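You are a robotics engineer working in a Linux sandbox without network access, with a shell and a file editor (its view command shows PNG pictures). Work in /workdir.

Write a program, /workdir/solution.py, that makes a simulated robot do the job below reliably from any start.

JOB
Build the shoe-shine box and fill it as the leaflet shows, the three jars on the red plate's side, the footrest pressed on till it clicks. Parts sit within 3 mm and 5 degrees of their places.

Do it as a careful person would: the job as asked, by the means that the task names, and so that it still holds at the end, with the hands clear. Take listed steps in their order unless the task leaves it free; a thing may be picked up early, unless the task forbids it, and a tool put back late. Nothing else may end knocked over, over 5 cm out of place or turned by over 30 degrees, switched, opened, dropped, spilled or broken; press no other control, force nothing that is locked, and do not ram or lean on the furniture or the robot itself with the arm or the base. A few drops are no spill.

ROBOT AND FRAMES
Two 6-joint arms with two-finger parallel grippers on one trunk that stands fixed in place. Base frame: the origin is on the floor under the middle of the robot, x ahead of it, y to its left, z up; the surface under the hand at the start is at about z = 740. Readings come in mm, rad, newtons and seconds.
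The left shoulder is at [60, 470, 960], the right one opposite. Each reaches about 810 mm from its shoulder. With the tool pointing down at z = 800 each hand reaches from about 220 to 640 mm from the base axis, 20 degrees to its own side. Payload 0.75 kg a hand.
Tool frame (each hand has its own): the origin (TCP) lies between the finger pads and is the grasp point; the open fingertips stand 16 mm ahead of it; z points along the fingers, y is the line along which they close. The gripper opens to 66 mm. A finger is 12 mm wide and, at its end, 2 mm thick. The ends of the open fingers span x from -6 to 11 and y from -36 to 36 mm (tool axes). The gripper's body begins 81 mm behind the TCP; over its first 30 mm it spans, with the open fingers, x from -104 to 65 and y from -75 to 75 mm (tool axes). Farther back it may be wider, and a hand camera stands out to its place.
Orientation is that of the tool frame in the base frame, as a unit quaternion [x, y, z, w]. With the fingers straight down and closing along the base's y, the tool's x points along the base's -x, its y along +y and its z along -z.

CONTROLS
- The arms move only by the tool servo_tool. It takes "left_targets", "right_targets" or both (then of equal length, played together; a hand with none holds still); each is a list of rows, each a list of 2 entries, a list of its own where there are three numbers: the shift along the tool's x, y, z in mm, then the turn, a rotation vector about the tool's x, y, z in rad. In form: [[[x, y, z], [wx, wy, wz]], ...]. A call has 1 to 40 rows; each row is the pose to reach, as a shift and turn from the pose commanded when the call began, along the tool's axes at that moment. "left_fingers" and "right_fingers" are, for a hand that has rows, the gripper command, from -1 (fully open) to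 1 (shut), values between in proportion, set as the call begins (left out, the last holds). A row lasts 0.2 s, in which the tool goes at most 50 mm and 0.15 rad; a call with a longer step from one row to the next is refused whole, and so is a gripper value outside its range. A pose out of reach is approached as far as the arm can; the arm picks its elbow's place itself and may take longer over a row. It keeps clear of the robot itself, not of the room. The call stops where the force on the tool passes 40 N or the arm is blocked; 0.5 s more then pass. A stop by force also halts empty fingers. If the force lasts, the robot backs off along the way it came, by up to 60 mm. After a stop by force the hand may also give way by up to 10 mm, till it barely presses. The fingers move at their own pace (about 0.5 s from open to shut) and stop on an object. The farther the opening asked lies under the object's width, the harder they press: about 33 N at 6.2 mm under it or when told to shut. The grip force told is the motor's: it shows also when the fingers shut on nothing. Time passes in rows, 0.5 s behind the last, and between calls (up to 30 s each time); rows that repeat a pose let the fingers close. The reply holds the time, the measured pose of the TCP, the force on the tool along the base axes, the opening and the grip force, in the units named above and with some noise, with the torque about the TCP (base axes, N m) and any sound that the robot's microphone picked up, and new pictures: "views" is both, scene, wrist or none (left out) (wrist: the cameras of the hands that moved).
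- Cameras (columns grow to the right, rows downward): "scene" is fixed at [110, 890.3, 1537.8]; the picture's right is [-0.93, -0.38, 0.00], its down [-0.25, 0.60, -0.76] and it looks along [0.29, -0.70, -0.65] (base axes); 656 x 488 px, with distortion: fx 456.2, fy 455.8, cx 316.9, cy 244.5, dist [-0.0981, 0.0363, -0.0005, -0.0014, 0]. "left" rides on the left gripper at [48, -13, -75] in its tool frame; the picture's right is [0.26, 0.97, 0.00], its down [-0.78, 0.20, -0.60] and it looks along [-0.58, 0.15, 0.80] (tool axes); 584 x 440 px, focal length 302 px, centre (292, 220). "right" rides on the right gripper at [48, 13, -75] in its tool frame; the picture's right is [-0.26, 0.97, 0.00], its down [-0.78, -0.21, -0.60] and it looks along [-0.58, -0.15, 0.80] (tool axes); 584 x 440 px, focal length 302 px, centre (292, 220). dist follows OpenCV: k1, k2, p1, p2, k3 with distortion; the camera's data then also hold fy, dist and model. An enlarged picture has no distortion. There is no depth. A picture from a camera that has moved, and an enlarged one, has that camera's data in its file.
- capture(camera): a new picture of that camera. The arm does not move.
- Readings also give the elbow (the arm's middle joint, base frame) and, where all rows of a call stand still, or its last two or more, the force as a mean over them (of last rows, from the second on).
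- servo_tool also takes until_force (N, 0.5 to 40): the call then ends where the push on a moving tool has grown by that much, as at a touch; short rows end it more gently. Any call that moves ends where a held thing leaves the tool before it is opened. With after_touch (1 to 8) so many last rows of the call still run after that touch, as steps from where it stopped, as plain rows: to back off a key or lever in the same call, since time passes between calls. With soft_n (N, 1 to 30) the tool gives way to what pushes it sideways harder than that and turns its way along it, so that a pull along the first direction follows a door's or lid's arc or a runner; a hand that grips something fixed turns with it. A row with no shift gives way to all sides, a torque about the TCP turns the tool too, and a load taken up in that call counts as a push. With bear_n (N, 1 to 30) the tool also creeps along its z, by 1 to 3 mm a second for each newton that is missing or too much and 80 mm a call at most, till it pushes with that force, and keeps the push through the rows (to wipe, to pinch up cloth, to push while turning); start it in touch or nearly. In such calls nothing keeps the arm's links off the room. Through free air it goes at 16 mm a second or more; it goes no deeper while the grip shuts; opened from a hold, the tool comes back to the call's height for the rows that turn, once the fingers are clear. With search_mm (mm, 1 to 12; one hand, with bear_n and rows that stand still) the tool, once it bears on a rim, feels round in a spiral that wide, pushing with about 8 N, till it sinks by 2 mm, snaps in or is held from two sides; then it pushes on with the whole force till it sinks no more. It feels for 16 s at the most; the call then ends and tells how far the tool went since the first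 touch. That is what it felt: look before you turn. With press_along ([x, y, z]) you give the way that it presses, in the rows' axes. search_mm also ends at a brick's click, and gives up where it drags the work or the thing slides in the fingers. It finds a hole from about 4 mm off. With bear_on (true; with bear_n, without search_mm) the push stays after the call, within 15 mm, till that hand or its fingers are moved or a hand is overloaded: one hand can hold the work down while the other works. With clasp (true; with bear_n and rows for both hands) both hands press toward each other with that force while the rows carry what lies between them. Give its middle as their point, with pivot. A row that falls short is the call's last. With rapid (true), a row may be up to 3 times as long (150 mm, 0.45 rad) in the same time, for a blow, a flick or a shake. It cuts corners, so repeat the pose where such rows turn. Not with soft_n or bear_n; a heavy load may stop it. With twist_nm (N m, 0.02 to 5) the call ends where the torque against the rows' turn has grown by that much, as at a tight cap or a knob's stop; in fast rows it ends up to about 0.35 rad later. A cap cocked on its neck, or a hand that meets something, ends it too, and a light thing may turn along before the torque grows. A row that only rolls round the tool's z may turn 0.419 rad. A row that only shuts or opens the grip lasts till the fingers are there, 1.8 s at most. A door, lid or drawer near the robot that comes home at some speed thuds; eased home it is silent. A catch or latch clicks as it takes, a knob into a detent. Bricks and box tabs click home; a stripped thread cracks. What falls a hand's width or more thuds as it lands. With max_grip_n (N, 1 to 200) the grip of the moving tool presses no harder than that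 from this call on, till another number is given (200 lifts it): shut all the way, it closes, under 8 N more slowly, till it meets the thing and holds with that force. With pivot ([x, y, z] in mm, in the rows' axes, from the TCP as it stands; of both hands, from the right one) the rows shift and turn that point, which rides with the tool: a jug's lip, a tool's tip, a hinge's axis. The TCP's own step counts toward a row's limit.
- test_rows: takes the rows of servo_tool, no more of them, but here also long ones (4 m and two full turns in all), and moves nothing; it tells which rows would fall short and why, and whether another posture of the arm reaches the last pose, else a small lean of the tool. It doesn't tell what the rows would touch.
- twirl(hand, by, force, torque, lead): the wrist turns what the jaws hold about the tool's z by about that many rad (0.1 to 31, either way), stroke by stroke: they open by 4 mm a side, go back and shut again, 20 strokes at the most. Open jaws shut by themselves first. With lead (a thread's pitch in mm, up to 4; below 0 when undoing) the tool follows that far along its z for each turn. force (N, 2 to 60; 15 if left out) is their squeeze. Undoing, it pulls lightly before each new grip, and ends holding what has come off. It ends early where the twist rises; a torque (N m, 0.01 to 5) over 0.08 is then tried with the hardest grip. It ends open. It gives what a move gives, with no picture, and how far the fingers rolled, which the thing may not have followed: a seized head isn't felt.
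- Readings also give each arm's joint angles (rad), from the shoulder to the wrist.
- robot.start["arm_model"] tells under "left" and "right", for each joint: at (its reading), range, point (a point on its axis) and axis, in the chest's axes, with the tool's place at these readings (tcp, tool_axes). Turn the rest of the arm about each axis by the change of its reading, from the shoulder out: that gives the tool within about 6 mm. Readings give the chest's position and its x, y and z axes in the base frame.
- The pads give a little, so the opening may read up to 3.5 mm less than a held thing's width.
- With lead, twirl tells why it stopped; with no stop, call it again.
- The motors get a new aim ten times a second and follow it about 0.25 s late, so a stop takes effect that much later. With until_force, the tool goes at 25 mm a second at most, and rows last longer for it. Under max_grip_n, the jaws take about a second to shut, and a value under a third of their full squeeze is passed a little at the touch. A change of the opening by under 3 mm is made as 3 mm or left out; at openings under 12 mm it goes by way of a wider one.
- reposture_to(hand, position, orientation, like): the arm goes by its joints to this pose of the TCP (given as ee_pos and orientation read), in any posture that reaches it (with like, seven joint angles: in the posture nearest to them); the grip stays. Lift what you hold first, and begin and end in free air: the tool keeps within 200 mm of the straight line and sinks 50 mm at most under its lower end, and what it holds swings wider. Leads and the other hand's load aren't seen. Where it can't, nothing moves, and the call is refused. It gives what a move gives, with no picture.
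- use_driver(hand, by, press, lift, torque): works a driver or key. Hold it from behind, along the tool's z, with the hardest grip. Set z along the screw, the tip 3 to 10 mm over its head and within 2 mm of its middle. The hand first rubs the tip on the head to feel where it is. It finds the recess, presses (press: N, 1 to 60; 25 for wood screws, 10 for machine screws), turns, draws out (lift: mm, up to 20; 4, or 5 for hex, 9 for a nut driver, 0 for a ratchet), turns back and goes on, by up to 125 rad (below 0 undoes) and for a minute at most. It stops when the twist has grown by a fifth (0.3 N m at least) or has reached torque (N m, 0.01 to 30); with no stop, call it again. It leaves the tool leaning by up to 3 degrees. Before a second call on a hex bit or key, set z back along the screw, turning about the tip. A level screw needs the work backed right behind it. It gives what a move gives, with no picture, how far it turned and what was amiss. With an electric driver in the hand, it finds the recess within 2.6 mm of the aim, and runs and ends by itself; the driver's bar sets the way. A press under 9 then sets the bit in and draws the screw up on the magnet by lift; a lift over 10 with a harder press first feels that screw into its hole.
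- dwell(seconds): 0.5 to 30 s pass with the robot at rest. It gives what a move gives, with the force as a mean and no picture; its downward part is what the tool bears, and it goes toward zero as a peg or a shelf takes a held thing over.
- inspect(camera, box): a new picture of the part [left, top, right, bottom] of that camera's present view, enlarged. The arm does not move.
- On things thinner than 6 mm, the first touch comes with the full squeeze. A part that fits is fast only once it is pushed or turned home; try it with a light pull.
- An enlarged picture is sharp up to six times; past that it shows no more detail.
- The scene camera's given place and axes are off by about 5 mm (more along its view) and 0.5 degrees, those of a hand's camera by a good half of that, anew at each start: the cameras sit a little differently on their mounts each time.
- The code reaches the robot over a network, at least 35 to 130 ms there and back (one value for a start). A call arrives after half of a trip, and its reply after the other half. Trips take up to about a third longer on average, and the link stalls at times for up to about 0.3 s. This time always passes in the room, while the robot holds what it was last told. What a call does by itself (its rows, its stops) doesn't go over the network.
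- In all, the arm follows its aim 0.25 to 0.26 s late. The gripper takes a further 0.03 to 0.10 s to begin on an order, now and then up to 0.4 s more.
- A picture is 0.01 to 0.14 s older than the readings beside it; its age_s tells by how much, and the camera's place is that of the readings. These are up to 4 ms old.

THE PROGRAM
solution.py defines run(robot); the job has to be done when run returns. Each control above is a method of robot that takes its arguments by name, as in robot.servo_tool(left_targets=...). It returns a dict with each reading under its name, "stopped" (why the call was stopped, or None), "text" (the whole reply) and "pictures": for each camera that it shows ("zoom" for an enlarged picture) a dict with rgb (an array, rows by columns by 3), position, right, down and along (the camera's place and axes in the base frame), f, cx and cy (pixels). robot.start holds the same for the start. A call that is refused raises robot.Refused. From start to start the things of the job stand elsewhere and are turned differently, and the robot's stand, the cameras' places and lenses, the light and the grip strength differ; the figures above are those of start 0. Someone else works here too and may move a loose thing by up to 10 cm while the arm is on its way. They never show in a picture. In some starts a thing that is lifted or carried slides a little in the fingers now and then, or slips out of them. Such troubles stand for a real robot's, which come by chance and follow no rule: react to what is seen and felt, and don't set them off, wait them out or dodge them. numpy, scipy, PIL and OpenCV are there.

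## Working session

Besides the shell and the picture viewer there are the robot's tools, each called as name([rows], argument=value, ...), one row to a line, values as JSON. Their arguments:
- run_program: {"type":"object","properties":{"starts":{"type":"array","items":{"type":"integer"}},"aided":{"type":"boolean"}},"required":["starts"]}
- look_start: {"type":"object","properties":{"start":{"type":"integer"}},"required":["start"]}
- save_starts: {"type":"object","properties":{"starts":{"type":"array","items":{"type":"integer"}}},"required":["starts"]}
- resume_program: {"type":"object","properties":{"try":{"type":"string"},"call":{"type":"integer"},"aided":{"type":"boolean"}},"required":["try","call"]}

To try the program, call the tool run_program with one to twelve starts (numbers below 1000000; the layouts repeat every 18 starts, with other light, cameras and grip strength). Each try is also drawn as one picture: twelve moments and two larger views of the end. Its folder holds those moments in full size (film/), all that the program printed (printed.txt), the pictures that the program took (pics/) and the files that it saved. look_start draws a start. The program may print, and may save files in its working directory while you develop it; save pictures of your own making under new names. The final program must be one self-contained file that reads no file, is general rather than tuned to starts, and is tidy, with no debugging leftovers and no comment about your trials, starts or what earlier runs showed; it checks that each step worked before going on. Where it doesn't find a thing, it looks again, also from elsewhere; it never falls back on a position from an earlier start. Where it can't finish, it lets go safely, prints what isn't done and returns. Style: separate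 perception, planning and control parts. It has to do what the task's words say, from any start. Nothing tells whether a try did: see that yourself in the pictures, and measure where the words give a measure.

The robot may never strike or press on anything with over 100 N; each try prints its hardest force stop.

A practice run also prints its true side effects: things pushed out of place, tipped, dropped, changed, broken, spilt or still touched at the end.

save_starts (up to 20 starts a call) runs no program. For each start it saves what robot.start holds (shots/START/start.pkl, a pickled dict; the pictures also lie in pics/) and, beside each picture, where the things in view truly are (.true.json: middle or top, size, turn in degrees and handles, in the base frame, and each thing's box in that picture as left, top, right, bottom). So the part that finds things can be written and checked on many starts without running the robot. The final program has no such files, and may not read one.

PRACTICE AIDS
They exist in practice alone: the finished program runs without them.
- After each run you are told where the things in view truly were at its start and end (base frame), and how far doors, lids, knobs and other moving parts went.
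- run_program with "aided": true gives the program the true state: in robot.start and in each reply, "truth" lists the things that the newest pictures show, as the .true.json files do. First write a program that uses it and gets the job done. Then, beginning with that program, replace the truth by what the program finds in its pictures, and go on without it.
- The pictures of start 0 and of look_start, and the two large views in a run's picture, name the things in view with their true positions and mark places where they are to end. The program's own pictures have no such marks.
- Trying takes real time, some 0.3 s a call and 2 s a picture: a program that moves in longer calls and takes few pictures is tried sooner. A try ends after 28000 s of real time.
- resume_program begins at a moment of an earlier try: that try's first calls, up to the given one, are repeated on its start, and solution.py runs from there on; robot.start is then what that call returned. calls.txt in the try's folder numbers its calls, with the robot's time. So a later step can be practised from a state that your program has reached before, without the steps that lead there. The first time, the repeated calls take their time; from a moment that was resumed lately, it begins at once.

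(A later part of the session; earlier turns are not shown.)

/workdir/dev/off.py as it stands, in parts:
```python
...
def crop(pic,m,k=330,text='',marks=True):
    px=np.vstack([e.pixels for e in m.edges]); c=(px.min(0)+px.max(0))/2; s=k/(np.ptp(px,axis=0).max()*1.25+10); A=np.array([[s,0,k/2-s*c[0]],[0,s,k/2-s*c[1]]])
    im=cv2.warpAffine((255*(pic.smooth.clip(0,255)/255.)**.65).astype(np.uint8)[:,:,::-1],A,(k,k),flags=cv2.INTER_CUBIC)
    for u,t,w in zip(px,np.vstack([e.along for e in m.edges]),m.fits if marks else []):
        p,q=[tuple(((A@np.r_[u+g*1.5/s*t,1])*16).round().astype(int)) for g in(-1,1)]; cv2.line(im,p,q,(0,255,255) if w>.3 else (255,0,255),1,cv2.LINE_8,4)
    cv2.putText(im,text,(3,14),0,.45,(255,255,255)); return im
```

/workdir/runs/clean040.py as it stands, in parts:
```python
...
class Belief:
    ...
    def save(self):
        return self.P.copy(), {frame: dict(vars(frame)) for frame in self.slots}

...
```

View /workdir/runs/040_start149/film.png

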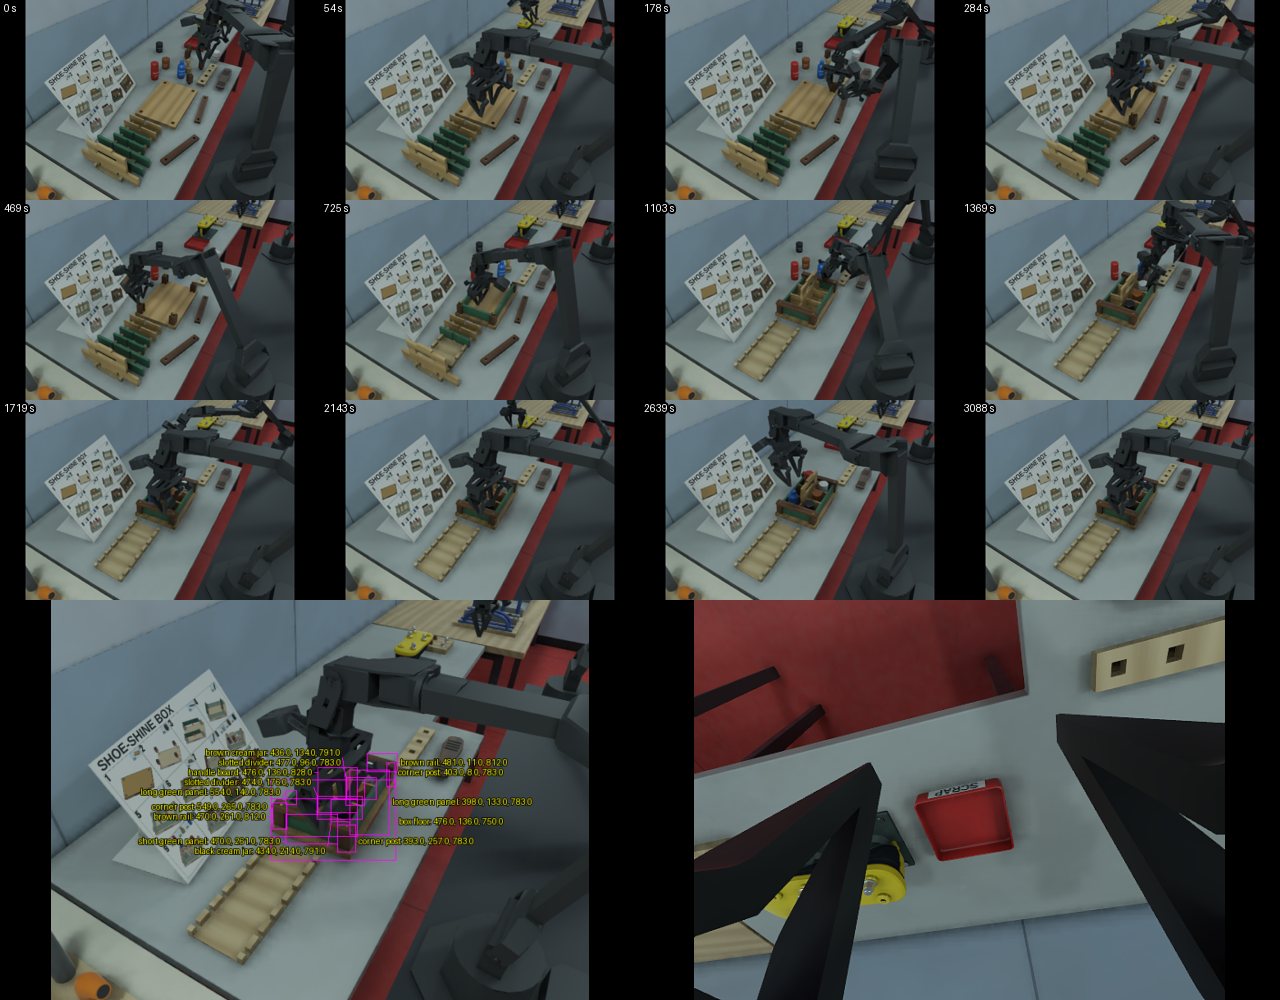

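```bash
cd /workdir; awk '$2>1330 && $2<1720' runs/040_start149/calls.txt | awk '{printf "%s:%s:%s ", $1,$2,substr($4,1,4)} END{print ""}'; ls runs/040_start149/pics | grep png | awk -F_ '{print $1"_"$2}' | sed 's/.png//' | awk -F_ '$1+0>700 && $1+0<960' | tr '\n' ' '; cat runs/040_start149/pics/$(ls runs/040_start149/pics | grep json | head -400 | tail -1)
```

```text
700:1330.8:serv 701:1330.9:capt 702:1332.4:serv 703:1332.5:capt 704:1335.4:serv 705:1337.4:serv 706:1337.5:capt 707:1339.0:serv 708:1341.4:serv 709:1341.5:capt 710:1348.3:serv 711:1348.4:capt 712:1351.2:serv 713:1355.1:serv 714:1355.2:insp 715:1358.7:serv 716:1358.8:insp 717:1362.7:serv 718:1362.8:insp 719:1364.5:serv 720:1365.7:serv 721:1367.0:serv 722:1368.2:serv 723:1369.4:serv 724:1370.6:serv 725:1372.4:serv 726:1374.7:serv 727:1374.8:insp 728:1393.0:serv 729:1394.2:serv 730:1397.2:serv 731:1397.4:capt 732:1398.8:serv 733:1398.9:capt 734:1401.4:serv 735:1404.0:serv 736:1404.1:capt 737:1405.6:serv 738:1407.6:serv 739:1407.7:capt 740:1421.8:serv 741:1421.9:capt 742:1428.1:serv 743:1428.2:insp 744:1430.2:serv 745:1430.3:insp 746:1433.7:serv 747:1433.8:insp 748:1435.5:serv 749:1437.1:serv 750:1438.7:serv 751:1441.0:serv 752:1443.2:serv 753:1456.8:serv 754:1458.2:serv 755:1463.2:serv 756:1463.3:capt 757:1464.8:serv 758:1464.9:capt 759:1467.4:serv 760:1470.0:serv 761:1470.1:capt 762:1471.6:serv 763:1474.0:serv 764:1474.1:capt 765:1477.3:serv 766:1478.2:repo 767:1483.2:serv 768:1484.9:serv 769:1485.0:capt 770:1486.8:serv 771:1486.9:capt 772:1493.4:serv 773:1493.5:capt 774:1497.8:serv 775:1498.0:capt 776:1504.0:serv 777:1508.4:serv 778:1511.1:serv 779:1511.2:capt 780:1513.6:serv 781:1513.8:capt 782:1522.4:serv 783:1523.2:serv 784:1523.3:capt 785:1528.5:serv 786:1528.6:capt 787:1541.7:serv 788:1545.0:serv 789:1545.1:capt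 790:1546.9:serv 791:1547.0:capt 792:1548.9:serv 793:1549.0:capt 794:1551.3:serv 795:1551.4:capt 796:1554.5:serv 797:1554.5:capt 798:1557.0:serv 799:1557.1:capt 800:1559.2:serv 801:1559.3:capt 802:1561.2:serv 803:1561.3:capt 804:1564.3:serv 805:1564.5:capt 806:1567.5:serv 807:1567.6:capt 808:1570.7:serv 809:1570.8:capt 810:1573.2:serv 811:1576.3:serv 812:1576.4:capt 813:1578.8:serv 814:1579.0:capt 815:1580.9:serv 816:1581.0:capt 817:1583.5:serv 818:1583.6:capt 819:1586.1:serv 820:1586.2:capt 821:1588.2:serv 822:1588.3:capt 823:1590.2:serv 824:1590.3:capt 825:1593.4:serv 826:1593.5:capt 827:1595.4:serv 828:1595.5:capt 829:1597.5:serv 830:1597.6:capt 831:1599.9:serv 832:1600.0:capt 833:1631.8:serv 834:1633.4:serv 835:1637.4:serv 836:1637.5:capt 837:1639.0:serv 838:1639.1:capt 839:1641.6:serv 840:1643.8:serv 841:1643.9:capt 842:1645.4:serv 843:1647.4:serv 844:1647.6:capt 845:1651.9:serv 846:1652.0:capt 847:1658.0:serv 848:1658.1:insp 849:1660.3:serv 850:1660.4:insp 851:1664.2:serv 852:1664.3:insp 853:1665.8:serv 854:1667.0:serv 855:1668.1:serv 856:1669.1:serv 857:1670.3:serv 858:1671.5:serv 859:1672.7:serv 860:1674.0:serv 861:1675.4:serv 862:1677.6:serv 863:1677.8:insp 864:1679.7:serv 865:1679.8:insp 866:1694.0:serv 867:1699.2:serv 868:1699.3:capt 869:1700.9:serv 870:1701.0:capt 871:1703.1:serv 872:1705.5:serv 873:1705.7:capt 874:1707.1:serv 875:1709.5:serv 876:1709.6:capt 877:1718.9:serv 
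701_right 703_right 706_right 709_right 712_right 714_zoom 716_zoom 718_zoom 726_left 728_left 731_left 734_left 736_left 739_zoom 742_zoom 744_zoom 749_zoom 752_right 754_right 757_right 760_right 762_right 765_zoom 767_zoom 769_zoom 779_zoom 783_right 785_right 788_right 791_right 793_right 795_zoom 797_zoom 799_zoom 809_left 811_left 814_left 817_left 822_left 824_left 826_left 828_left 832_right 834_right 838_right 840_right 843_left 845_left 847_left 849_left 851_left 853_left 855_left 857_left 859_left 861_left 863_left 866_right 868_right 870_right 872_right 874_right 876_right 878_right 880_right 882_right 884_right 886_right 891_left 893_left 896_left 899_left 901_left 903_zoom 905_zoom 907_zoom 918_zoom 920_zoom 923_right 925_right 928_right 931_right 935_right 938_zoom 940_zoom 942_zoom 951_zoom 953_zoom 956_left 958_left {"position": [366.6, 62.1, 892.8], "right": [-0.5541, 0.8058, 0.2091], "down": [0.1833, -0.1269, 0.9748], "along": [0.812, 0.5785, -0.0774], "f": 596.0, "cx": 7.9, "cy": 434.1, "age_s": 0.035}
```

```bash
cd /workdir; cat src/k_*.py | head -330; ls src
```

```text
# ======================================================================================
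# Control: going and looking
# ======================================================================================

SURVEY = {
    "left": ((400, 100, 1020, -25, -10), (400, 130, 950, -40, 15), (300, 100, 1020, -25, -10), (400, 100, 960, 0, -25),
             (500, 220, 1020, -75, -10), (350, 340, 1020, -25, -25), (400, 520, 1020, -25, -25),
             (400, 520, 960, 0, -25), (550, 400, 960, 75, -25), (400, 340, 1020, 0, -25), (330, 200, 980, 5, 30)),
    "right": ((350, -80, 1020, 0, -10), (400, -60, 950, 40, 15), (300, -80, 1020, 25, -10), (500, -130, 980, 75, 5),
              (350, -260, 1020, 25, -10), (300, -260, 1020, -10, -10), (450, -320, 1020, 0, -25),
              (550, -320, 1020, 75, -10), (600, -440, 960, 75, -10), (570, -500, 960, 40, -5),
              (350, -440, 960, 25, -25)),
}


def survey_postures(side):
    return np.array([joints_for(side, pose(tool_turn(heading * RAD, lean * RAD), place))
                     for *place, heading, lean in SURVEY[side]])


class Scout:
    """Moves the arms about the scene and keeps the scene up to date with their cameras."""

    def __init__(self, robot):
        self.rig = Rig(robot)
        self.belief, self.arms = self.rig.belief, self.rig.arms
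        self.scene = Scene(self.belief)
        self.planner = Planner(self.rig, self.scene)

    def try_go(self, arm, posture):
        for margin in (14.0, 7.0):
            path = self.planner.route(arm, posture, margin)
            if path is not None:
                return arm.follow(path)
        return False

    def go(self, arm, T, alone=True):
        """Takes the tool to a pose, moving the other arm out of the way if need be."""
        other, posture = self.rig.other(arm), arm.tool.readings_for(T)
        ways = np.linspace(arm.q, posture, 12)
        if alone and other.held is None and Space(other.bodies, ()).arm(arm, ways).min() < 20:
            self.park(other)
        if not (self.try_go(arm, posture) or self.try_go(arm, posture)):
            raise Setback(f"the {arm.side} arm finds no way")

    def park(self, arm):
        posture = joints_for(arm.side, pose(FINGERS_DOWN, (330, -HANDED[arm.side] * 450, 1030)))
        if norm(arm.q - posture) > 0.1:
            self.try_go(arm, posture)

    def look(self, arm, bodies, focus=None):
        """Takes a picture, enlarged round the points `focus` if given, and fits the bodies to it.

        Gives the picture and those of the bodies that it showed.
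        """
        picture = self.rig.picture(arm, None if focus is None else View(arm.camera, []).frame(focus))
        seen = [body for body in bodies if self.scene.see(body, picture, body.slack())]
        for body in (self.scene.floor, *bodies):
            if body.misses > 2 and (body.kind is FLOOR or body.seat is not None):
                raise Lost(body)
        return picture, seen

    def shoot(self, arm, postures):
        """Pictures, one after another, from those of some postures that the arm gets to."""
        if len(postures):
            self.park(self.rig.other(arm))
        for posture in postures:
            if self.try_go(arm, posture):
                arm.grip(FULL_GAP)
                yield self.rig.picture(arm)

    def fit_floor(self, arm, shots, anew):
        """Takes in the floor as it shows in some shots; gives the share of its edges that fit."""
        floor, fitting, expected = self.scene.floor, 0, 0
        for n, (q, picture) in enumerate(shots):
            arm.tool.note(q, self.belief)
            if anew and n == 0:
                self.scene.locate_floor([picture])
            match = self.scene.see(floor, picture, least=0.5)
            fitting += match.support * match.count if match else 0
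            expected += match.count if match else len(Edges(picture, floor, self.scene.things, floor))
        return fitting / (expected + 40)

    def calibrate(self, arm, shots, floor_known):
        """Learns an arm's errors from the floor in its shots, each a posture and a picture.

        One false match would mislead all later ones, so it begins with different shots till they agree.
        """
        now, before, best = arm.q, self.belief.save(), (0.25, self.belief.save())
        for anew, first in itertools.product((False, True)[not floor_known:], range(min(len(shots), 4))):
            self.belief.restore(before)
            agreement = self.fit_floor(arm, shots[first:] + shots[:first], anew)
            say('calibrate', arm.side, anew, first, '%.2f' % agreement)
            if agreement > best[0] + 0.1 * (anew and floor_known):
                best = agreement, self.belief.save()
            if agreement > 0.6:
                break
        self.belief.restore(best[1])
        for q, picture in shots:
            arm.tool.note(q, self.belief)
            self.scene.see(self.scene.floor, picture, least=0.55)
            picture.keep(self.belief)
        arm.tool.note(now, self.belief)

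    def survey_shots(self, arm):
        return [(arm.q, picture) for picture in self.shoot(arm, survey_postures(arm.side))]

    def survey(self):
        """Finds the arms' errors and all the things on the table."""
        pictures = []
        for arm in self.arms:
            shots = self.survey_shots(arm)
            arm.camera.grey = table_tint([picture for _, picture in shots])
            for _, picture in shots:
                picture.relight(arm.camera.grey)
            for (_, picture), finger in itertools.product(shots[:2], arm.fingers.values()):
                self.scene.see(finger, picture, least=0.45)
            self.calibrate(arm, shots, floor_known=bool(pictures))
            pictures += [picture for _, picture in shots]
        self.scene.find_kit(pictures)
        self.scene.floor.misses = 0
        for picture in pictures:
            self.belief.remove(picture.camera)

    def collect(self, postures):
        """Pictures to keep, from the postures `postures(arm)` of each free arm."""
        return [picture.keep(self.belief) for arm in self.arms if arm.held is None
                for picture in self.shoot(arm, postures(arm))]

    def search(self, place, hints, thorough=False):
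        """Checks the things round a place and looks for the missing ones: there, then all over the table."""
        scene, pictures = self.scene, self.collect(lambda arm: self.planner.overviews(arm, place))
        scene.review(pictures)
        dump((self, pictures), 'search%d.pkl' % REC.n)
        if not thorough:
            near = np.add.outer((-170, 170), place[:2].clip(*scene.area))
            scene.find_strays(pictures, np.minimum(near, scene.area[1]), 0.4, hints)
        if thorough or scene.missing(NEEDED):
            more = self.collect(lambda arm: survey_postures(arm.side) + self.planner.rng.normal(size=6) * 0.05)
            scene.review(more)
            pictures += more
            dump((self, pictures), 'search%d.pkl' % REC.n)
            scene.find_strays(pictures, scene.area, 0.28, hints)
        say('searched', {k.name: n for k, n in scene.missing(NEEDED).items()}, [(b.kind.name, untwist(b.world())) for b in scene.things[-1:]])
        for picture in pictures:
            self.belief.remove(picture.camera)

    def find_plate(self):
        """Looks at the floor's near side, and turns its frame so that the red plate is at -y."""
        floor = self.scene.floor
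        if floor.world()[0, 1] < 0:
            self.belief.turn(floor, pose(rot_z(np.pi)))
        side = np.array([(x, -98, z) for x in np.linspace(-35, 35, 15) for z in (-5, -8, -11)])
        for arm, back in itertools.product(self.arms, (60, 30)):
            spot = apply(floor.world(), (0, -98, 0)) + (-back, -40 * HANDED[arm.side], 150)
            try:
                self.go(arm, pose(tool_turn(20 * RAD * HANDED[arm.side], 15 * RAD), spot))
            except Setback:
                continue
            if not self.look(arm, [floor])[1]:
                continue
            points = apply(floor.world(), side)
            picture, _ = self.look(arm, [], points)
            points = points[picture.shows(points, self.scene.things, floor)]
            if len(points) > 10:
                tints = picture.tint(picture.sample(picture.project(points[None])[0]))
                red, tan = (colour_share(colour, tints).mean() for colour in ("red", "tan"))
                if abs(red - tan) > 0.3:
                    self.belief.turn(floor, pose(rot_z(np.pi * (tan > red))))
                    return
        raise Lost(floor)


class Watch:
    """The free hand's camera, kept on a thing that the other hand brings to its `mates`."""

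    def __init__(self, scout, holder, mates, points, last):
        self.scout, self.holder, self.body, self.points = scout, holder, holder.held, points
        lookout = Lookout(scout.planner, holder, mates, points, last)
        self.arm, self.subjects, self.postures = lookout.arm, lookout.subjects, iter(lookout)
        self.arm.grip(FULL_GAP)

    def _shows_it(self):
        focus = np.r_[self.points, apply(self.body.world(), self.body.shape.spots)]
        return self.body in self.scout.look(self.arm, self.subjects, focus)[1]

    def look_anew(self, times=1):
        """Looks from further viewpoints, until so many have shown the thing."""
        for posture in itertools.islice(self.postures, times + 3):
            times -= self.scout.try_go(self.arm, posture) and self._shows_it()
            if not times:
                return True
        return self.body in self.scout.look(self.holder, self.subjects)[1]

    def look(self):
        """Looks again after a move that may have knocked the thing; tells whether it was seen.

        A thing seldom tips out of the plane of the finger pads, so one view is not trusted for that.
        """
        body, belief, held, closing = self.body, self.scout.belief, self.holder.held is self.body, self.body.T[1, :3]
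        if held or not body.kind.round:
            belief.loosen(body, swivel(body) if held else wobble(body, 1.0))
        seen = self._shows_it()
        if held and closing @ body.T[1, :3] < np.cos(1.5 * RAD):
            say('NOTE tipped')
            belief.loosen(body, body.slack())
            return self.look_anew()
        return seen or self.look_anew()


# ======================================================================================
# Control: taking, carrying and leaving things
# ======================================================================================

class Mover(Scout):
    def reaches(self, arm, T):
        posture = arm.tool.readings_for(T)
        return joint_room(posture) > 0 and Space(self.planner.standing()).arm(arm, posture[None])[0] > 8

    def sight_on(self, arm, body, grasp):
        """Brings the hand before a thing, looking at it on the way."""
        for back in (2.2 * BACK_OFF, BACK_OFF):
            stop = body.world() @ grasp.T @ shift(z=-back)
            if back > BACK_OFF and not self.reaches(arm, stop):
                continue
            self.go(arm, stop)
            picture, seen = self.look(arm, [body])
            if not seen and (back == BACK_OFF or in_sight(body, picture, self.scene.things)[1] > 0.3):
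                raise Lost(body)
            if seen and norm((inverse(stop) @ body.world() @ grasp.T)[:2, 3]) > 12:
                raise Setback(f"the {body.kind.name} has moved")
            if seen and not self.scene.check_turn(body, picture):
                raise Setback(f"the {body.kind.name} is turned otherwise")

    def close_in(self, arm, body, grasp):
        """Brings the open fingers round a thing: aims them just before it, then goes in straight."""
        backs = np.linspace(BACK_OFF, 0, 16)
        way, wide = body.world() @ grasp.T @ shift(z=-backs), min(FULL_GAP, grasp.opening + 10)
        roomy = Space([b for b in self.scene.things if b is not body]).hand(way[::3], wide).min() > 7
        before = backs[max(0, np.argmin(Space([body], ()).hand(way, 0) > 5) - 1)]
        arm.grip(wide if roomy else grasp.opening)
        self.sight_on(arm, body, grasp)
        unhindered = arm.reach(body.world() @ grasp.T @ shift(z=-before), 1.5)
        unhindered = unhindered and arm.glide(body.world() @ grasp.T, step=4)
        if unhindered:
            self.look(arm, [body])
        goal = body.world() @ grasp.T
        if not (unhindered and arm.reach(goal, 1.5, 2) and arm.reach(goal, 3.0) and arm.off(goal) < 6):
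            self.planner.blocked += [goal] * (not unhindered)
            self.withdraw(arm, arm.gap)
            raise Setback(f"the hand does not get round the {body.kind.name}")

    def take(self, arm, body, grasp):
        """Takes hold of a thing, which may be in the other hand."""
        self.close_in(arm, body, grasp)
        opening = arm.gap
        arm.grip(0)
        if not max(2, 0.75 * grasp.width - 3) < arm.gap < grasp.width + 3.5:
            self.withdraw(arm, opening)
            raise Lost(body)
        self.belief.attach(body, arm.tool)
        self.belief.loosen(body, leeway(0.7, 1.5, 0.7, 1.5, 1.5, 2.5, at=grasp.T))
        arm.held = body
        if body.kind.round:
            self.belief.turn(body, pose(rot_z(np.arctan2(-body.T[1, 0], body.T[1, 1]))))

    def check_hold(self, arm):
        """Looks how the thing sits in the hand, where it may have slid down or swung round."""
        body, tool = arm.held, arm.tool.T
        picture, _ = self.look(arm, [self.scene.floor])
        down, pad = -unit(tool[2, :3] * (1, 0, 1)), shift(2.5, 0, 11)
        starts = [tool @ pad @ pose(rot_y(angle * RAD), slide * down) @ inverse(pad) @ body.T
                  for slide, angle in itertools.product((0, 11, 22), (0, -15, 15, -35, 35)) if slide or angle]
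        if not self.scene.see(body, picture, body.slack(), starts):
            self.belief.loosen(body, swivel(body, 2))
        elif not self.scene.check_turn(body, picture):
            raise Setback(f"the {body.kind.name} is turned otherwise")

    def pick(self, arm, body, grasp):
        self.park(self.rig.other(arm))
        self.take(arm, body, grasp)
        arm.glide(shift(z=40) @ arm.tool.T, free=False)
        self.check_hold(arm)

    def withdraw(self, arm, opening):
        arm.grip(opening)
        arm.glide(arm.tool.T @ shift(z=-BACK_OFF), free=False)

    def let_go(self, arm, support, pressing=True):
        """Leaves the held thing on its support (None: the table) and draws the hand back."""
        if pressing:
            arm.ease()
        body, arm.held = arm.held, None
        self.belief.attach(body, support)
        if body.kind.round and support is not None:
            self.scene.stand(body)
        else:
            body.put(righted(body) if body.kind.round and tilt_of(body.world()) < 0.3 else body.world())
            self.belief.loosen(body, leeway(0.7, 0.7, 0.5, 1, 1, 1))
        self.withdraw(arm, arm.gap + 14)

    def lift_clear(self, arm):
        """Raises a low hand straight up, as far as there is room above it."""
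        apart = [b for b in self.planner.standing() if Space([b], ()).arm(arm, arm.q[None])[0] > 3]
        poses = shift(z=np.arange(5, 60, 5)) @ arm.tool.T
        free = np.logical_and.accumulate(Space(apart, ()).arm(arm, arm.tool.readings_for(poses)) > 2)
        if arm.tool.T[2, 3] < TABLE_Z + 230 and free.any():
            arm.glide(poses[free][-1], free=False)

    def require_room(self, arm, place, rise):
        """Makes sure that the hand, as it holds its thing now, can leave it at a pose in the floor's frame."""
        places = self.scene.floor.world() @ place[None]
        if stop_costs(arm, places, [arm.grasp], rise, Space(self.planner.standing()), AT_LAST).min() == np.inf:
            raise Setback(f"the {arm.held.kind.name} has slid in the fingers")

    def carry_high(self, arm, T):
        """Takes a thing that is held far off its middle high over a tool's pose, as it may swing down on the way."""
        lever = norm((apply(arm.held.world(), arm.held.shape.middle) - arm.tool.T[:3, 3])[:2])
        if lever > 40 and norm((T - arm.tool.T)[:2, 3]) > 80:
            for end in (arm.tool.T, T):
                for high in shift(z=min(1.2 * lever, 110) * vec(1, 0.7, 0.4)) @ end:
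                    if self.reaches(arm, high) and self.try_go(arm, arm.tool.readings_for(high)):
                        say('high', (high - end)[2, 3])
                        break
            self.check_hold(arm)

    def bring(self, arm, place, rise, height, mates, points):
        """Carries the held thing to some height over a pose in the floor's frame; gives a watch on it."""
a_geometry.py
b_robot.py
c_parts.py
d_belief.py
e_vision.py
f_search.py
g_grasps.py
h_planning.py
i_transfer.py
j_control.py
k_moves.py
l_fitting.py
m_job.py
```

```bash
cd /workdir; cat src/m_job.py
```

```text
# ======================================================================================
# The job
# ======================================================================================

class Builder(Mover):
    """Builds and fills the box, step by step."""

    def __init__(self, robot):
        super().__init__(robot)
        self.box, self.goal, self.patience = Box(self.scene), None, 30

    def clear_way(self, goals):
        """Moves aside what keeps the hands from a thing that is wanted for some goals, or else that thing."""
        blocker = hindrance(self.planner, self.box, goals)
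        if blocker is not None:
            say('NOTE aside', blocker.kind.name)
            self.box.release(blocker)
            return self.move_aside(blocker, self.planner.free_places(blocker))
        body, stroke = stray_shove(self.planner, self.box, goals) if self.planner.daring else (None, None)
        if body is None:
            raise Setback(f"there is no way to take the {goals[0].kind.name}")
        say('NOTE shove', body.kind.name)
        self.shove(body, *stroke)
        raise Lost(body)

    def begin(self):
        """Picks a thing up for the best transfer that leaves a way for the step's rest, or clears the way to one."""
        goals, self.goal = self.box.open_goals(), None
        options = starts(self.planner, self.box, goals)
        first = next(options, None)
        if first is None:
            if not self.box.make_do(goals):
                self.clear_way(goals)
            return
        sound = (start for start in itertools.chain([first], options)
                 if leaves_a_way(self.planner, self.box, goals, start[2]))
        arm, grasp, transfer = next(sound, first)
        say('pick', transfer.body.kind.name, arm.side, untwist(grasp.T))
        self.goal = transfer.goal
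        self.pick(arm, transfer.body, grasp)

    def place(self, arm, goal, turn):
        """Puts the held thing in at its goal, lets go and checks that it sits there."""
        body, back = arm.held, pose(rot_z(-yaw_of(turn)))
        self.belief.turn(body, back)
        if goal.kind.round:
            watch = self.stand_in(arm, goal.T @ turn @ back, goal.rise)
        else:
            self.rig.clicked &= goal.kind is not FOOTREST
            fitting = Fitting(self, self.box, arm, goal)
            fitting.approach()
            fitting.lower()
            watch = fitting.watch
            self.let_go(arm, self.scene.floor)
        seen = watch.look() and (self.box.sits(goal, body) or watch.look_anew())
        say('left', seen, '%.1f mm %.1f deg' % self.box.error(goal, body))
        if not (seen and self.box.sits(goal, body)):
            self.box.release(body)
            goal.limit += 0.3 * (seen and goal.limit < TOLERANCE - 0.6)
            raise Setback(f"the {body.kind.name} does not sit right") if seen else Lost(body)
        self.box.fill(goal, body)

    def advance(self):
        """Makes one move toward filling the next goal or, when all are filled, presses the footrest on."""
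        arm = next((arm for arm in self.arms if arm.held is not None), None)
        if arm is None and self.box.open_goals():
            return self.begin()
        if arm is None:
            along = 5 * self.planner.whim * self.planner.rng.uniform(-1, 1)
            return self.click_home(self.box.goals[-1].body, (along, 0, 22))
        body, goal = arm.held, self.goal
        transfer = Transfer(self.planner, body, goal)
        move, detail = transfer.next_move(arm) if goal in self.box.open_goals() else (None, None)
        say(move)
        if move == "place":
            self.place(arm, goal, detail)
        elif move == "stage":
            self.set_down(arm, detail, STAGE_RISE)
        elif move == "hand over":
            self.hand_over(arm, *detail)
        else:
            self.put_away(arm)
            raise Lost(body)

    def make_room(self):
        """Draws the floor nearer if some of the box would be out of reach."""
        offset, in_the_way = floor_move(self.planner, self.box.goals)
        say('floor move', offset, len(in_the_way))
        for body in in_the_way:
            self.move_aside(body, places_before(self.planner, body, offset))
        if offset.any():
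            self.drag_floor(offset)

    def take_stock(self, place, thorough=False):
        self.search(place, self.box.open_places, thorough)
        self.box.take_stock()

    def recover(self, setback, count):
        """Gets clear after the `count`th setback in a row, and looks again where there is doubt."""
        lost, floor = getattr(setback, "body", None), self.scene.floor
        place, afresh = (lost or floor).world()[:3, 3], count % 3 == 0
        if lost is not floor and lost in self.scene.things:
            self.scene.forget(lost)
        for arm in self.arms:
            if arm.held is lost:
                arm.held = None
            if arm.shut:
                self.lift_clear(arm)
        for arm in self.arms:
            if arm.held is not None and (afresh or self.goal is None) and lost is not floor:
                self.put_away(arm)
        if lost is not None or afresh or self.scene.missing(NEEDED):
            self.take_stock(place, thorough=count > 2 and count % 2 == 0)

    def persist(self, action, done=None):
        """Repeats an action, getting over its setbacks, until it went through and `done()` holds."""
        setback, count = None, 0
        for _ in range(24):
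            try:
                self.planner.whim, self.planner.daring = min(count, 3), min(0.7 * count, 2.5)
                if setback is not None:
                    self.recover(setback, count)
                setback = None
                if done is None or not done():
                    action()
                if done is None or done():
                    return
            except Setback as trouble:
                say('SETBACK', trouble)
                setback, count, self.patience = trouble, count + 1, self.patience - 1
                if count > 9 or self.patience < 0:
                    raise
        raise Setback("the work does not get on")

    def prepare(self):
        """Finds all the things and the red plate, and brings the floor into reach."""
        self.survey()
        say('missing', {k.name: n for k, n in self.scene.missing(KIT).items()})
        if self.scene.missing(NEEDED):
            self.take_stock(self.scene.floor.world()[:3, 3], thorough=True)
        self.persist(self.find_plate)
        checkpoint(self, 'surveyed')
        with contextlib.suppress(Setback):
            self.persist(self.make_room)

    def look_over(self):
        self.persist(lambda: self.take_stock(self.scene.floor.world()[:3, 3]))
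        say('final', [(g.kind.name[:5], '%.1f/%.1f' % self.box.error(g, g.body)) for g in self.box.goals if g.body])

    def build(self):
        """Fills the goals in their order and presses the footrest on, with a look at the whole before it and after."""
        checks, footrest = 0, self.box.goals[-1]
        while goals := self.box.open_goals():
            self.persist(self.advance, lambda: any(goal.body for goal in goals))
            progress(self)
            if not self.box.open_goals():
                self.persist(self.advance, lambda: self.rig.clicked and footrest.body)
            if all(goal.body for goal in self.box.goals[:-1]) and checks < 6:
                checks += 1
                self.look_over()

    def finish(self):
        """Leaves what the hands still hold, draws them clear and tells what is not done."""
        for arm in self.arms:
            with contextlib.suppress(Setback):
                if arm.held is not None:
                    self.put_away(arm)
            arm.held = None
            self.park(arm)
        undone = [goal.kind.name for goal in self.box.goals if goal.body is None]
        undone += ["the footrest's click"] * (not self.rig.clicked)
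        print("Not done: " + ", ".join(undone) + "." if undone else "The box is built and filled.")


def run(robot):
    builder = Builder(robot)
    try:
        builder.prepare()
        builder.build()
    except Exception as trouble:
        print(f"Stopped: {trouble}.")
    builder.finish()
```

```bash
cd /workdir; python3 - <<'E'
from PIL import Image, ImageDraw
import glob
d='runs/040_start149/pics/'
names=['811_left','814_left','817_left','822_left','824_left','826_left','828_left','832_right','834_right','838_right','840_right','843_left']
W,H=438,330
im=Image.new('RGB',(W*4,H*3))
for i,n in enumerate(names):
    p=Image.open(d+n+'.png').convert('RGB').resize((W,H))
    ImageDraw.Draw(p).text((5,5),n,fill=(255,255,0))
    im.paste(p,((i%4)*W,(i//4)*H))
im.save('/tmp/m1.png')
E
sed -n 330,420p src/k_moves.py
```

```text
        """Carries the held thing to some height over a pose in the floor's frame; gives a watch on it."""
        body, floor = arm.held, self.scene.floor
        self.carry_high(arm, self.tool_over(arm, place, height))
        self.go(arm, self.tool_over(arm, place, height))
        self.check_hold(arm)
        self.require_room(arm, place, rise)
        watch = Watch(self, arm, mates, apply(floor.world(), points), self.tool_over(arm, place, 0))
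        if not watch.look_anew():
            raise Setback(f"the {body.kind.name} cannot be made out in the hand")
        return watch

    def touch_down(self, arm, T, depths):
        """Lowers the tool to ever greater depths under a pose, until it stays behind."""
        for depth in depths:
            if not arm.glide(shift(z=-depth) @ T, step=3, free=False) or arm.tool.T[2, 3] > T[2, 3] - depth + 2:
                break

    def tool_over(self, arm, place, height):
        """The tool's pose that holds its thing so high over a pose in the floor's frame."""
        return shift(z=height) @ self.scene.floor.world() @ place @ inverse(arm.held.T)

    def lower_over(self, arm, place, rise):
        """Brings the held thing down to just over a pose in the floor's frame; gives a watch on it."""
        watch = self.bring(arm, place, rise, rise + 12, [self.scene.floor], apply(place, [arm.held.shape.middle]))
        watch.look_anew()
        arm.glide(self.tool_over(arm, place, rise + 6), self.tool_over(arm, place, 7), step=5, free=False)
        watch.look()
        if (arm.tool.T - self.tool_over(arm, place, 0))[2, 3] > 16:
            raise Setback(f"the {arm.held.kind.name} does not go down")
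        return watch

    def set_down(self, arm, place, rise):
        """Leaves the held thing at about a pose, given in the base frame."""
        place = inverse(self.scene.floor.world()) @ place
        self.lower_over(arm, place, rise)
        arm.glide(self.tool_over(arm, place, 4), step=3, free=False)
        self.touch_down(arm, self.tool_over(arm, place, 0), (2, 5, 8, 11))
        self.let_go(arm, None)

    def stand_in(self, arm, place, rise):
        """Aims a round thing at its place from a hair above it, or above what holds it up, and lets it go.

        Gives a watch on it.
        """
        watch, height, heights = self.lower_over(arm, place, rise), 1.5, []
        for k in range(12):
            arm.glide(self.tool_over(arm, place, height), step=3)
            off = apply(inverse(self.scene.floor.world()), arm.held.world()[:3, 3]) - place[:3, 3]
            if norm(off[:2]) < 0.55 + 0.06 * k and off[2] < height + 1.3:
                break
            heights.append(off[2])
            if k > 1 and min(heights[-3:]) > height + 1.3:
                height = min(heights[-3:]) + 1.2
        say('stand', k, off, 'tilt %.1f' % (tilt_of(arm.held.world()) / RAD))
        self.let_go(arm, self.scene.floor, pressing=False)
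        return watch

    def put_away(self, arm):
        """Sets the held thing down at a free spot or, failing that, on whatever lies below it."""
        try:
            stage = Transfer(self.planner, arm.held, None).best_stage(arm)[1]
            if stage is None:
                raise Setback(f"there is no place for the {arm.held.kind.name}")
            self.set_down(arm, stage, STAGE_RISE)
        except Lost:
            raise
        except Setback:
            lowest = apply(arm.held.world(), np.vstack(arm.held.shape.corners))[:, 2].min()
            self.touch_down(arm, arm.tool.T, np.arange(6, lowest - TABLE_Z + 25, 6))
            self.let_go(arm, None)

    def hand_over(self, giver, grasp, meeting):
        body = giver.held
        self.go(giver, meeting)
        self.check_hold(giver)
        self.take(self.rig.other(giver), body, grasp)
        giver.held = None
        self.withdraw(giver, giver.gap + 14)
        self.check_hold(self.rig.other(giver))

    def move_aside(self, body, places):
        """Takes a thing and sets it down at one of some places, the first ones being better."""
        cost, arm, grasp, place = side_move(self.planner, body, places)
        if cost == np.inf:
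            raise Setback(f"the {body.kind.name} cannot be moved aside")
        self.pick(arm, body, grasp)
        self.set_down(arm, place, 20)

    def shove(self, body, arm, first, last):
        """Moves a thing along with the shut fingertips, which go from one pose to another."""
        before = body.world()
```

View /tmp/m1.png

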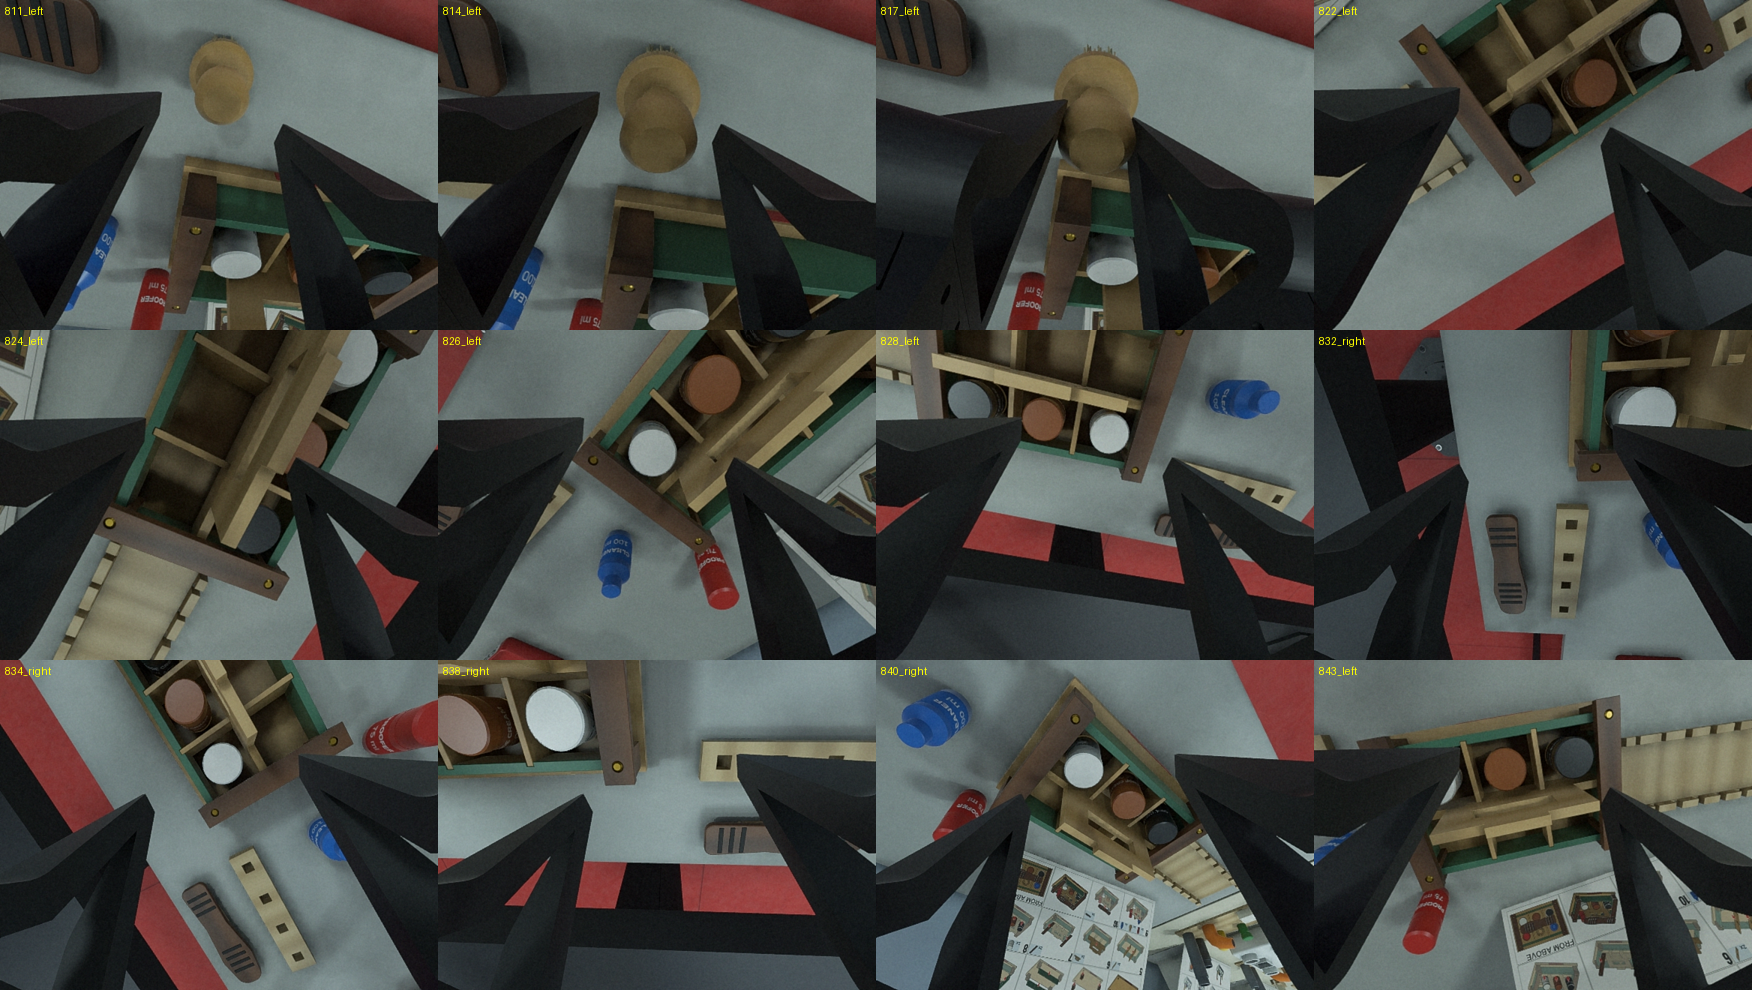

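```bash
cd /workdir; cmp solution.py runs/clean040.py && echo same; for n in 797_zoom 799_zoom 809_left 811_left 814_left 817_left 822_left 824_left; do echo $n $(cut -c1-170 runs/040_start149/pics/$n.json); done; ls runs/040_start149/pics | grep png | sort -n | awk '{print NR, $0}' | grep -n "811_left\|817_left\|822_left"; grep -n "capture\|inspect" runs/040_start149/calls.txt | awk '{print NR, $0}' | sed -n 296,325p
python3 - <<'E'
from PIL import Image, ImageDraw
import glob
S=[147,148,150,151,153,154,156,157,159,160,161]
im=Image.new('RGB',(4*450,3*400))
for i,s in enumerate(S):
    f=sorted(glob.glob(f'/workdir/runs/040_start{s}/film/*.png'))[-1]
    p=Image.open(f).convert('RGB')
    w,h=p.size
    c=p.crop((int(w*0.36),int(h*0.22),int(w*0.36)+225,int(h*0.22)+200)).resize((450,400),Image.LANCZOS)
    ImageDraw.Draw(c).text((5,5),str(s),fill=(255,255,0))
    im.paste(c,((i%4)*450,(i//4)*400))
im.save('/tmp/m2.png'); print(w,h)
E
```

```text
same
797_zoom {"position": [242.2, 281.3, 948.6], "right": [0.9799, -0.0273, -0.1976], "down": [0.1969, -0.0258, 0.9801], "along": [-0.0318, -0.9993, -0.0199], "f": 863.0, "cx": -25.1,
799_zoom {"position": [241.5, 281.6, 948.5], "right": [0.9797, -0.0273, -0.199], "down": [0.1983, -0.026, 0.9798], "along": [-0.0318, -0.9993, -0.0201], "f": 895.5, "cx": -65.2, "
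809_left {"position": [245.8, -10.4, 994.7], "right": [-0.2823, 0.9586, -0.036], "down": [0.8054, 0.2573, 0.534], "along": [0.5212, 0.1218, -0.8447], "f": 302.1, "cx": 292.0, "cy"
811_left {"position": [245.0, -13.2, 940.5], "right": [-0.2909, 0.956, -0.0368], "down": [0.7965, 0.2633, 0.5444], "along": [0.5301, 0.129, -0.8381], "f": 302.1, "cx": 292.0, "cy"
814_left {"position": [246.0, -12.0, 894.6], "right": [-0.2897, 0.9564, -0.0382], "down": [0.7951, 0.2627, 0.5467], "along": [0.5328, 0.128, -0.8365], "f": 302.1, "cx": 292.0, "cy
817_left {"position": [245.7, -10.7, 933.5], "right": [-0.2835, 0.9583, -0.0356], "down": [0.7974, 0.2562, 0.5463], "along": [0.5327, 0.1264, -0.8368], "f": 302.1, "cx": 292.0, "c
822_left {"position": [460.9, 237.7, 1066.1], "right": [-0.4776, -0.8588, 0.1853], "down": [-0.8406, 0.5081, 0.1881], "along": [-0.2557, -0.066, -0.9646], "f": 302.1, "cx": 292.0,
824_left {"position": [522.8, 181.1, 1015.8], "right": [-0.8497, -0.5024, 0.1598], "down": [-0.4809, 0.8628, 0.1559], "along": [-0.2163, 0.0556, -0.9747], "f": 302.1, "cx": 292.0,
257:257 811_left.png
259:259 817_left.png
260:260 822_left.png
296 865:865 1679.8 s inspect
297 868:868 1699.3 s capture
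298 870:870 1701.0 s capture
299 873:873 1705.7 s capture
300 876:876 1709.6 s capture
301 879:879 1721.0 s capture
302 882:882 1727.8 s inspect
303 884:884 1734.5 s inspect
304 886:886 1738.3 s inspect
305 895:895 1750.2 s inspect
306 897:897 1752.5 s inspect
307 900:900 1763.8 s capture
308 902:902 1768.0 s capture
309 904:904 1771.5 s capture
310 906:906 1774.7 s capture
311 910:910 1787.6 s capture
312 913:913 1797.2 s capture
313 916:916 1807.8 s capture
314 918:918 1813.5 s capture
315 921:921 1829.3 s capture
316 923:923 1831.3 s capture
317 925:925 1833.3 s capture
318 927:927 1835.6 s capture
319 929:929 1838.8 s capture
320 931:931 1841.4 s capture
321 933:933 1843.5 s capture
322 935:935 1845.5 s capture
323 937:937 1848.7 s capture
324 939:939 1852.0 s capture
325 941:941 1855.0 s capture
640 400
```

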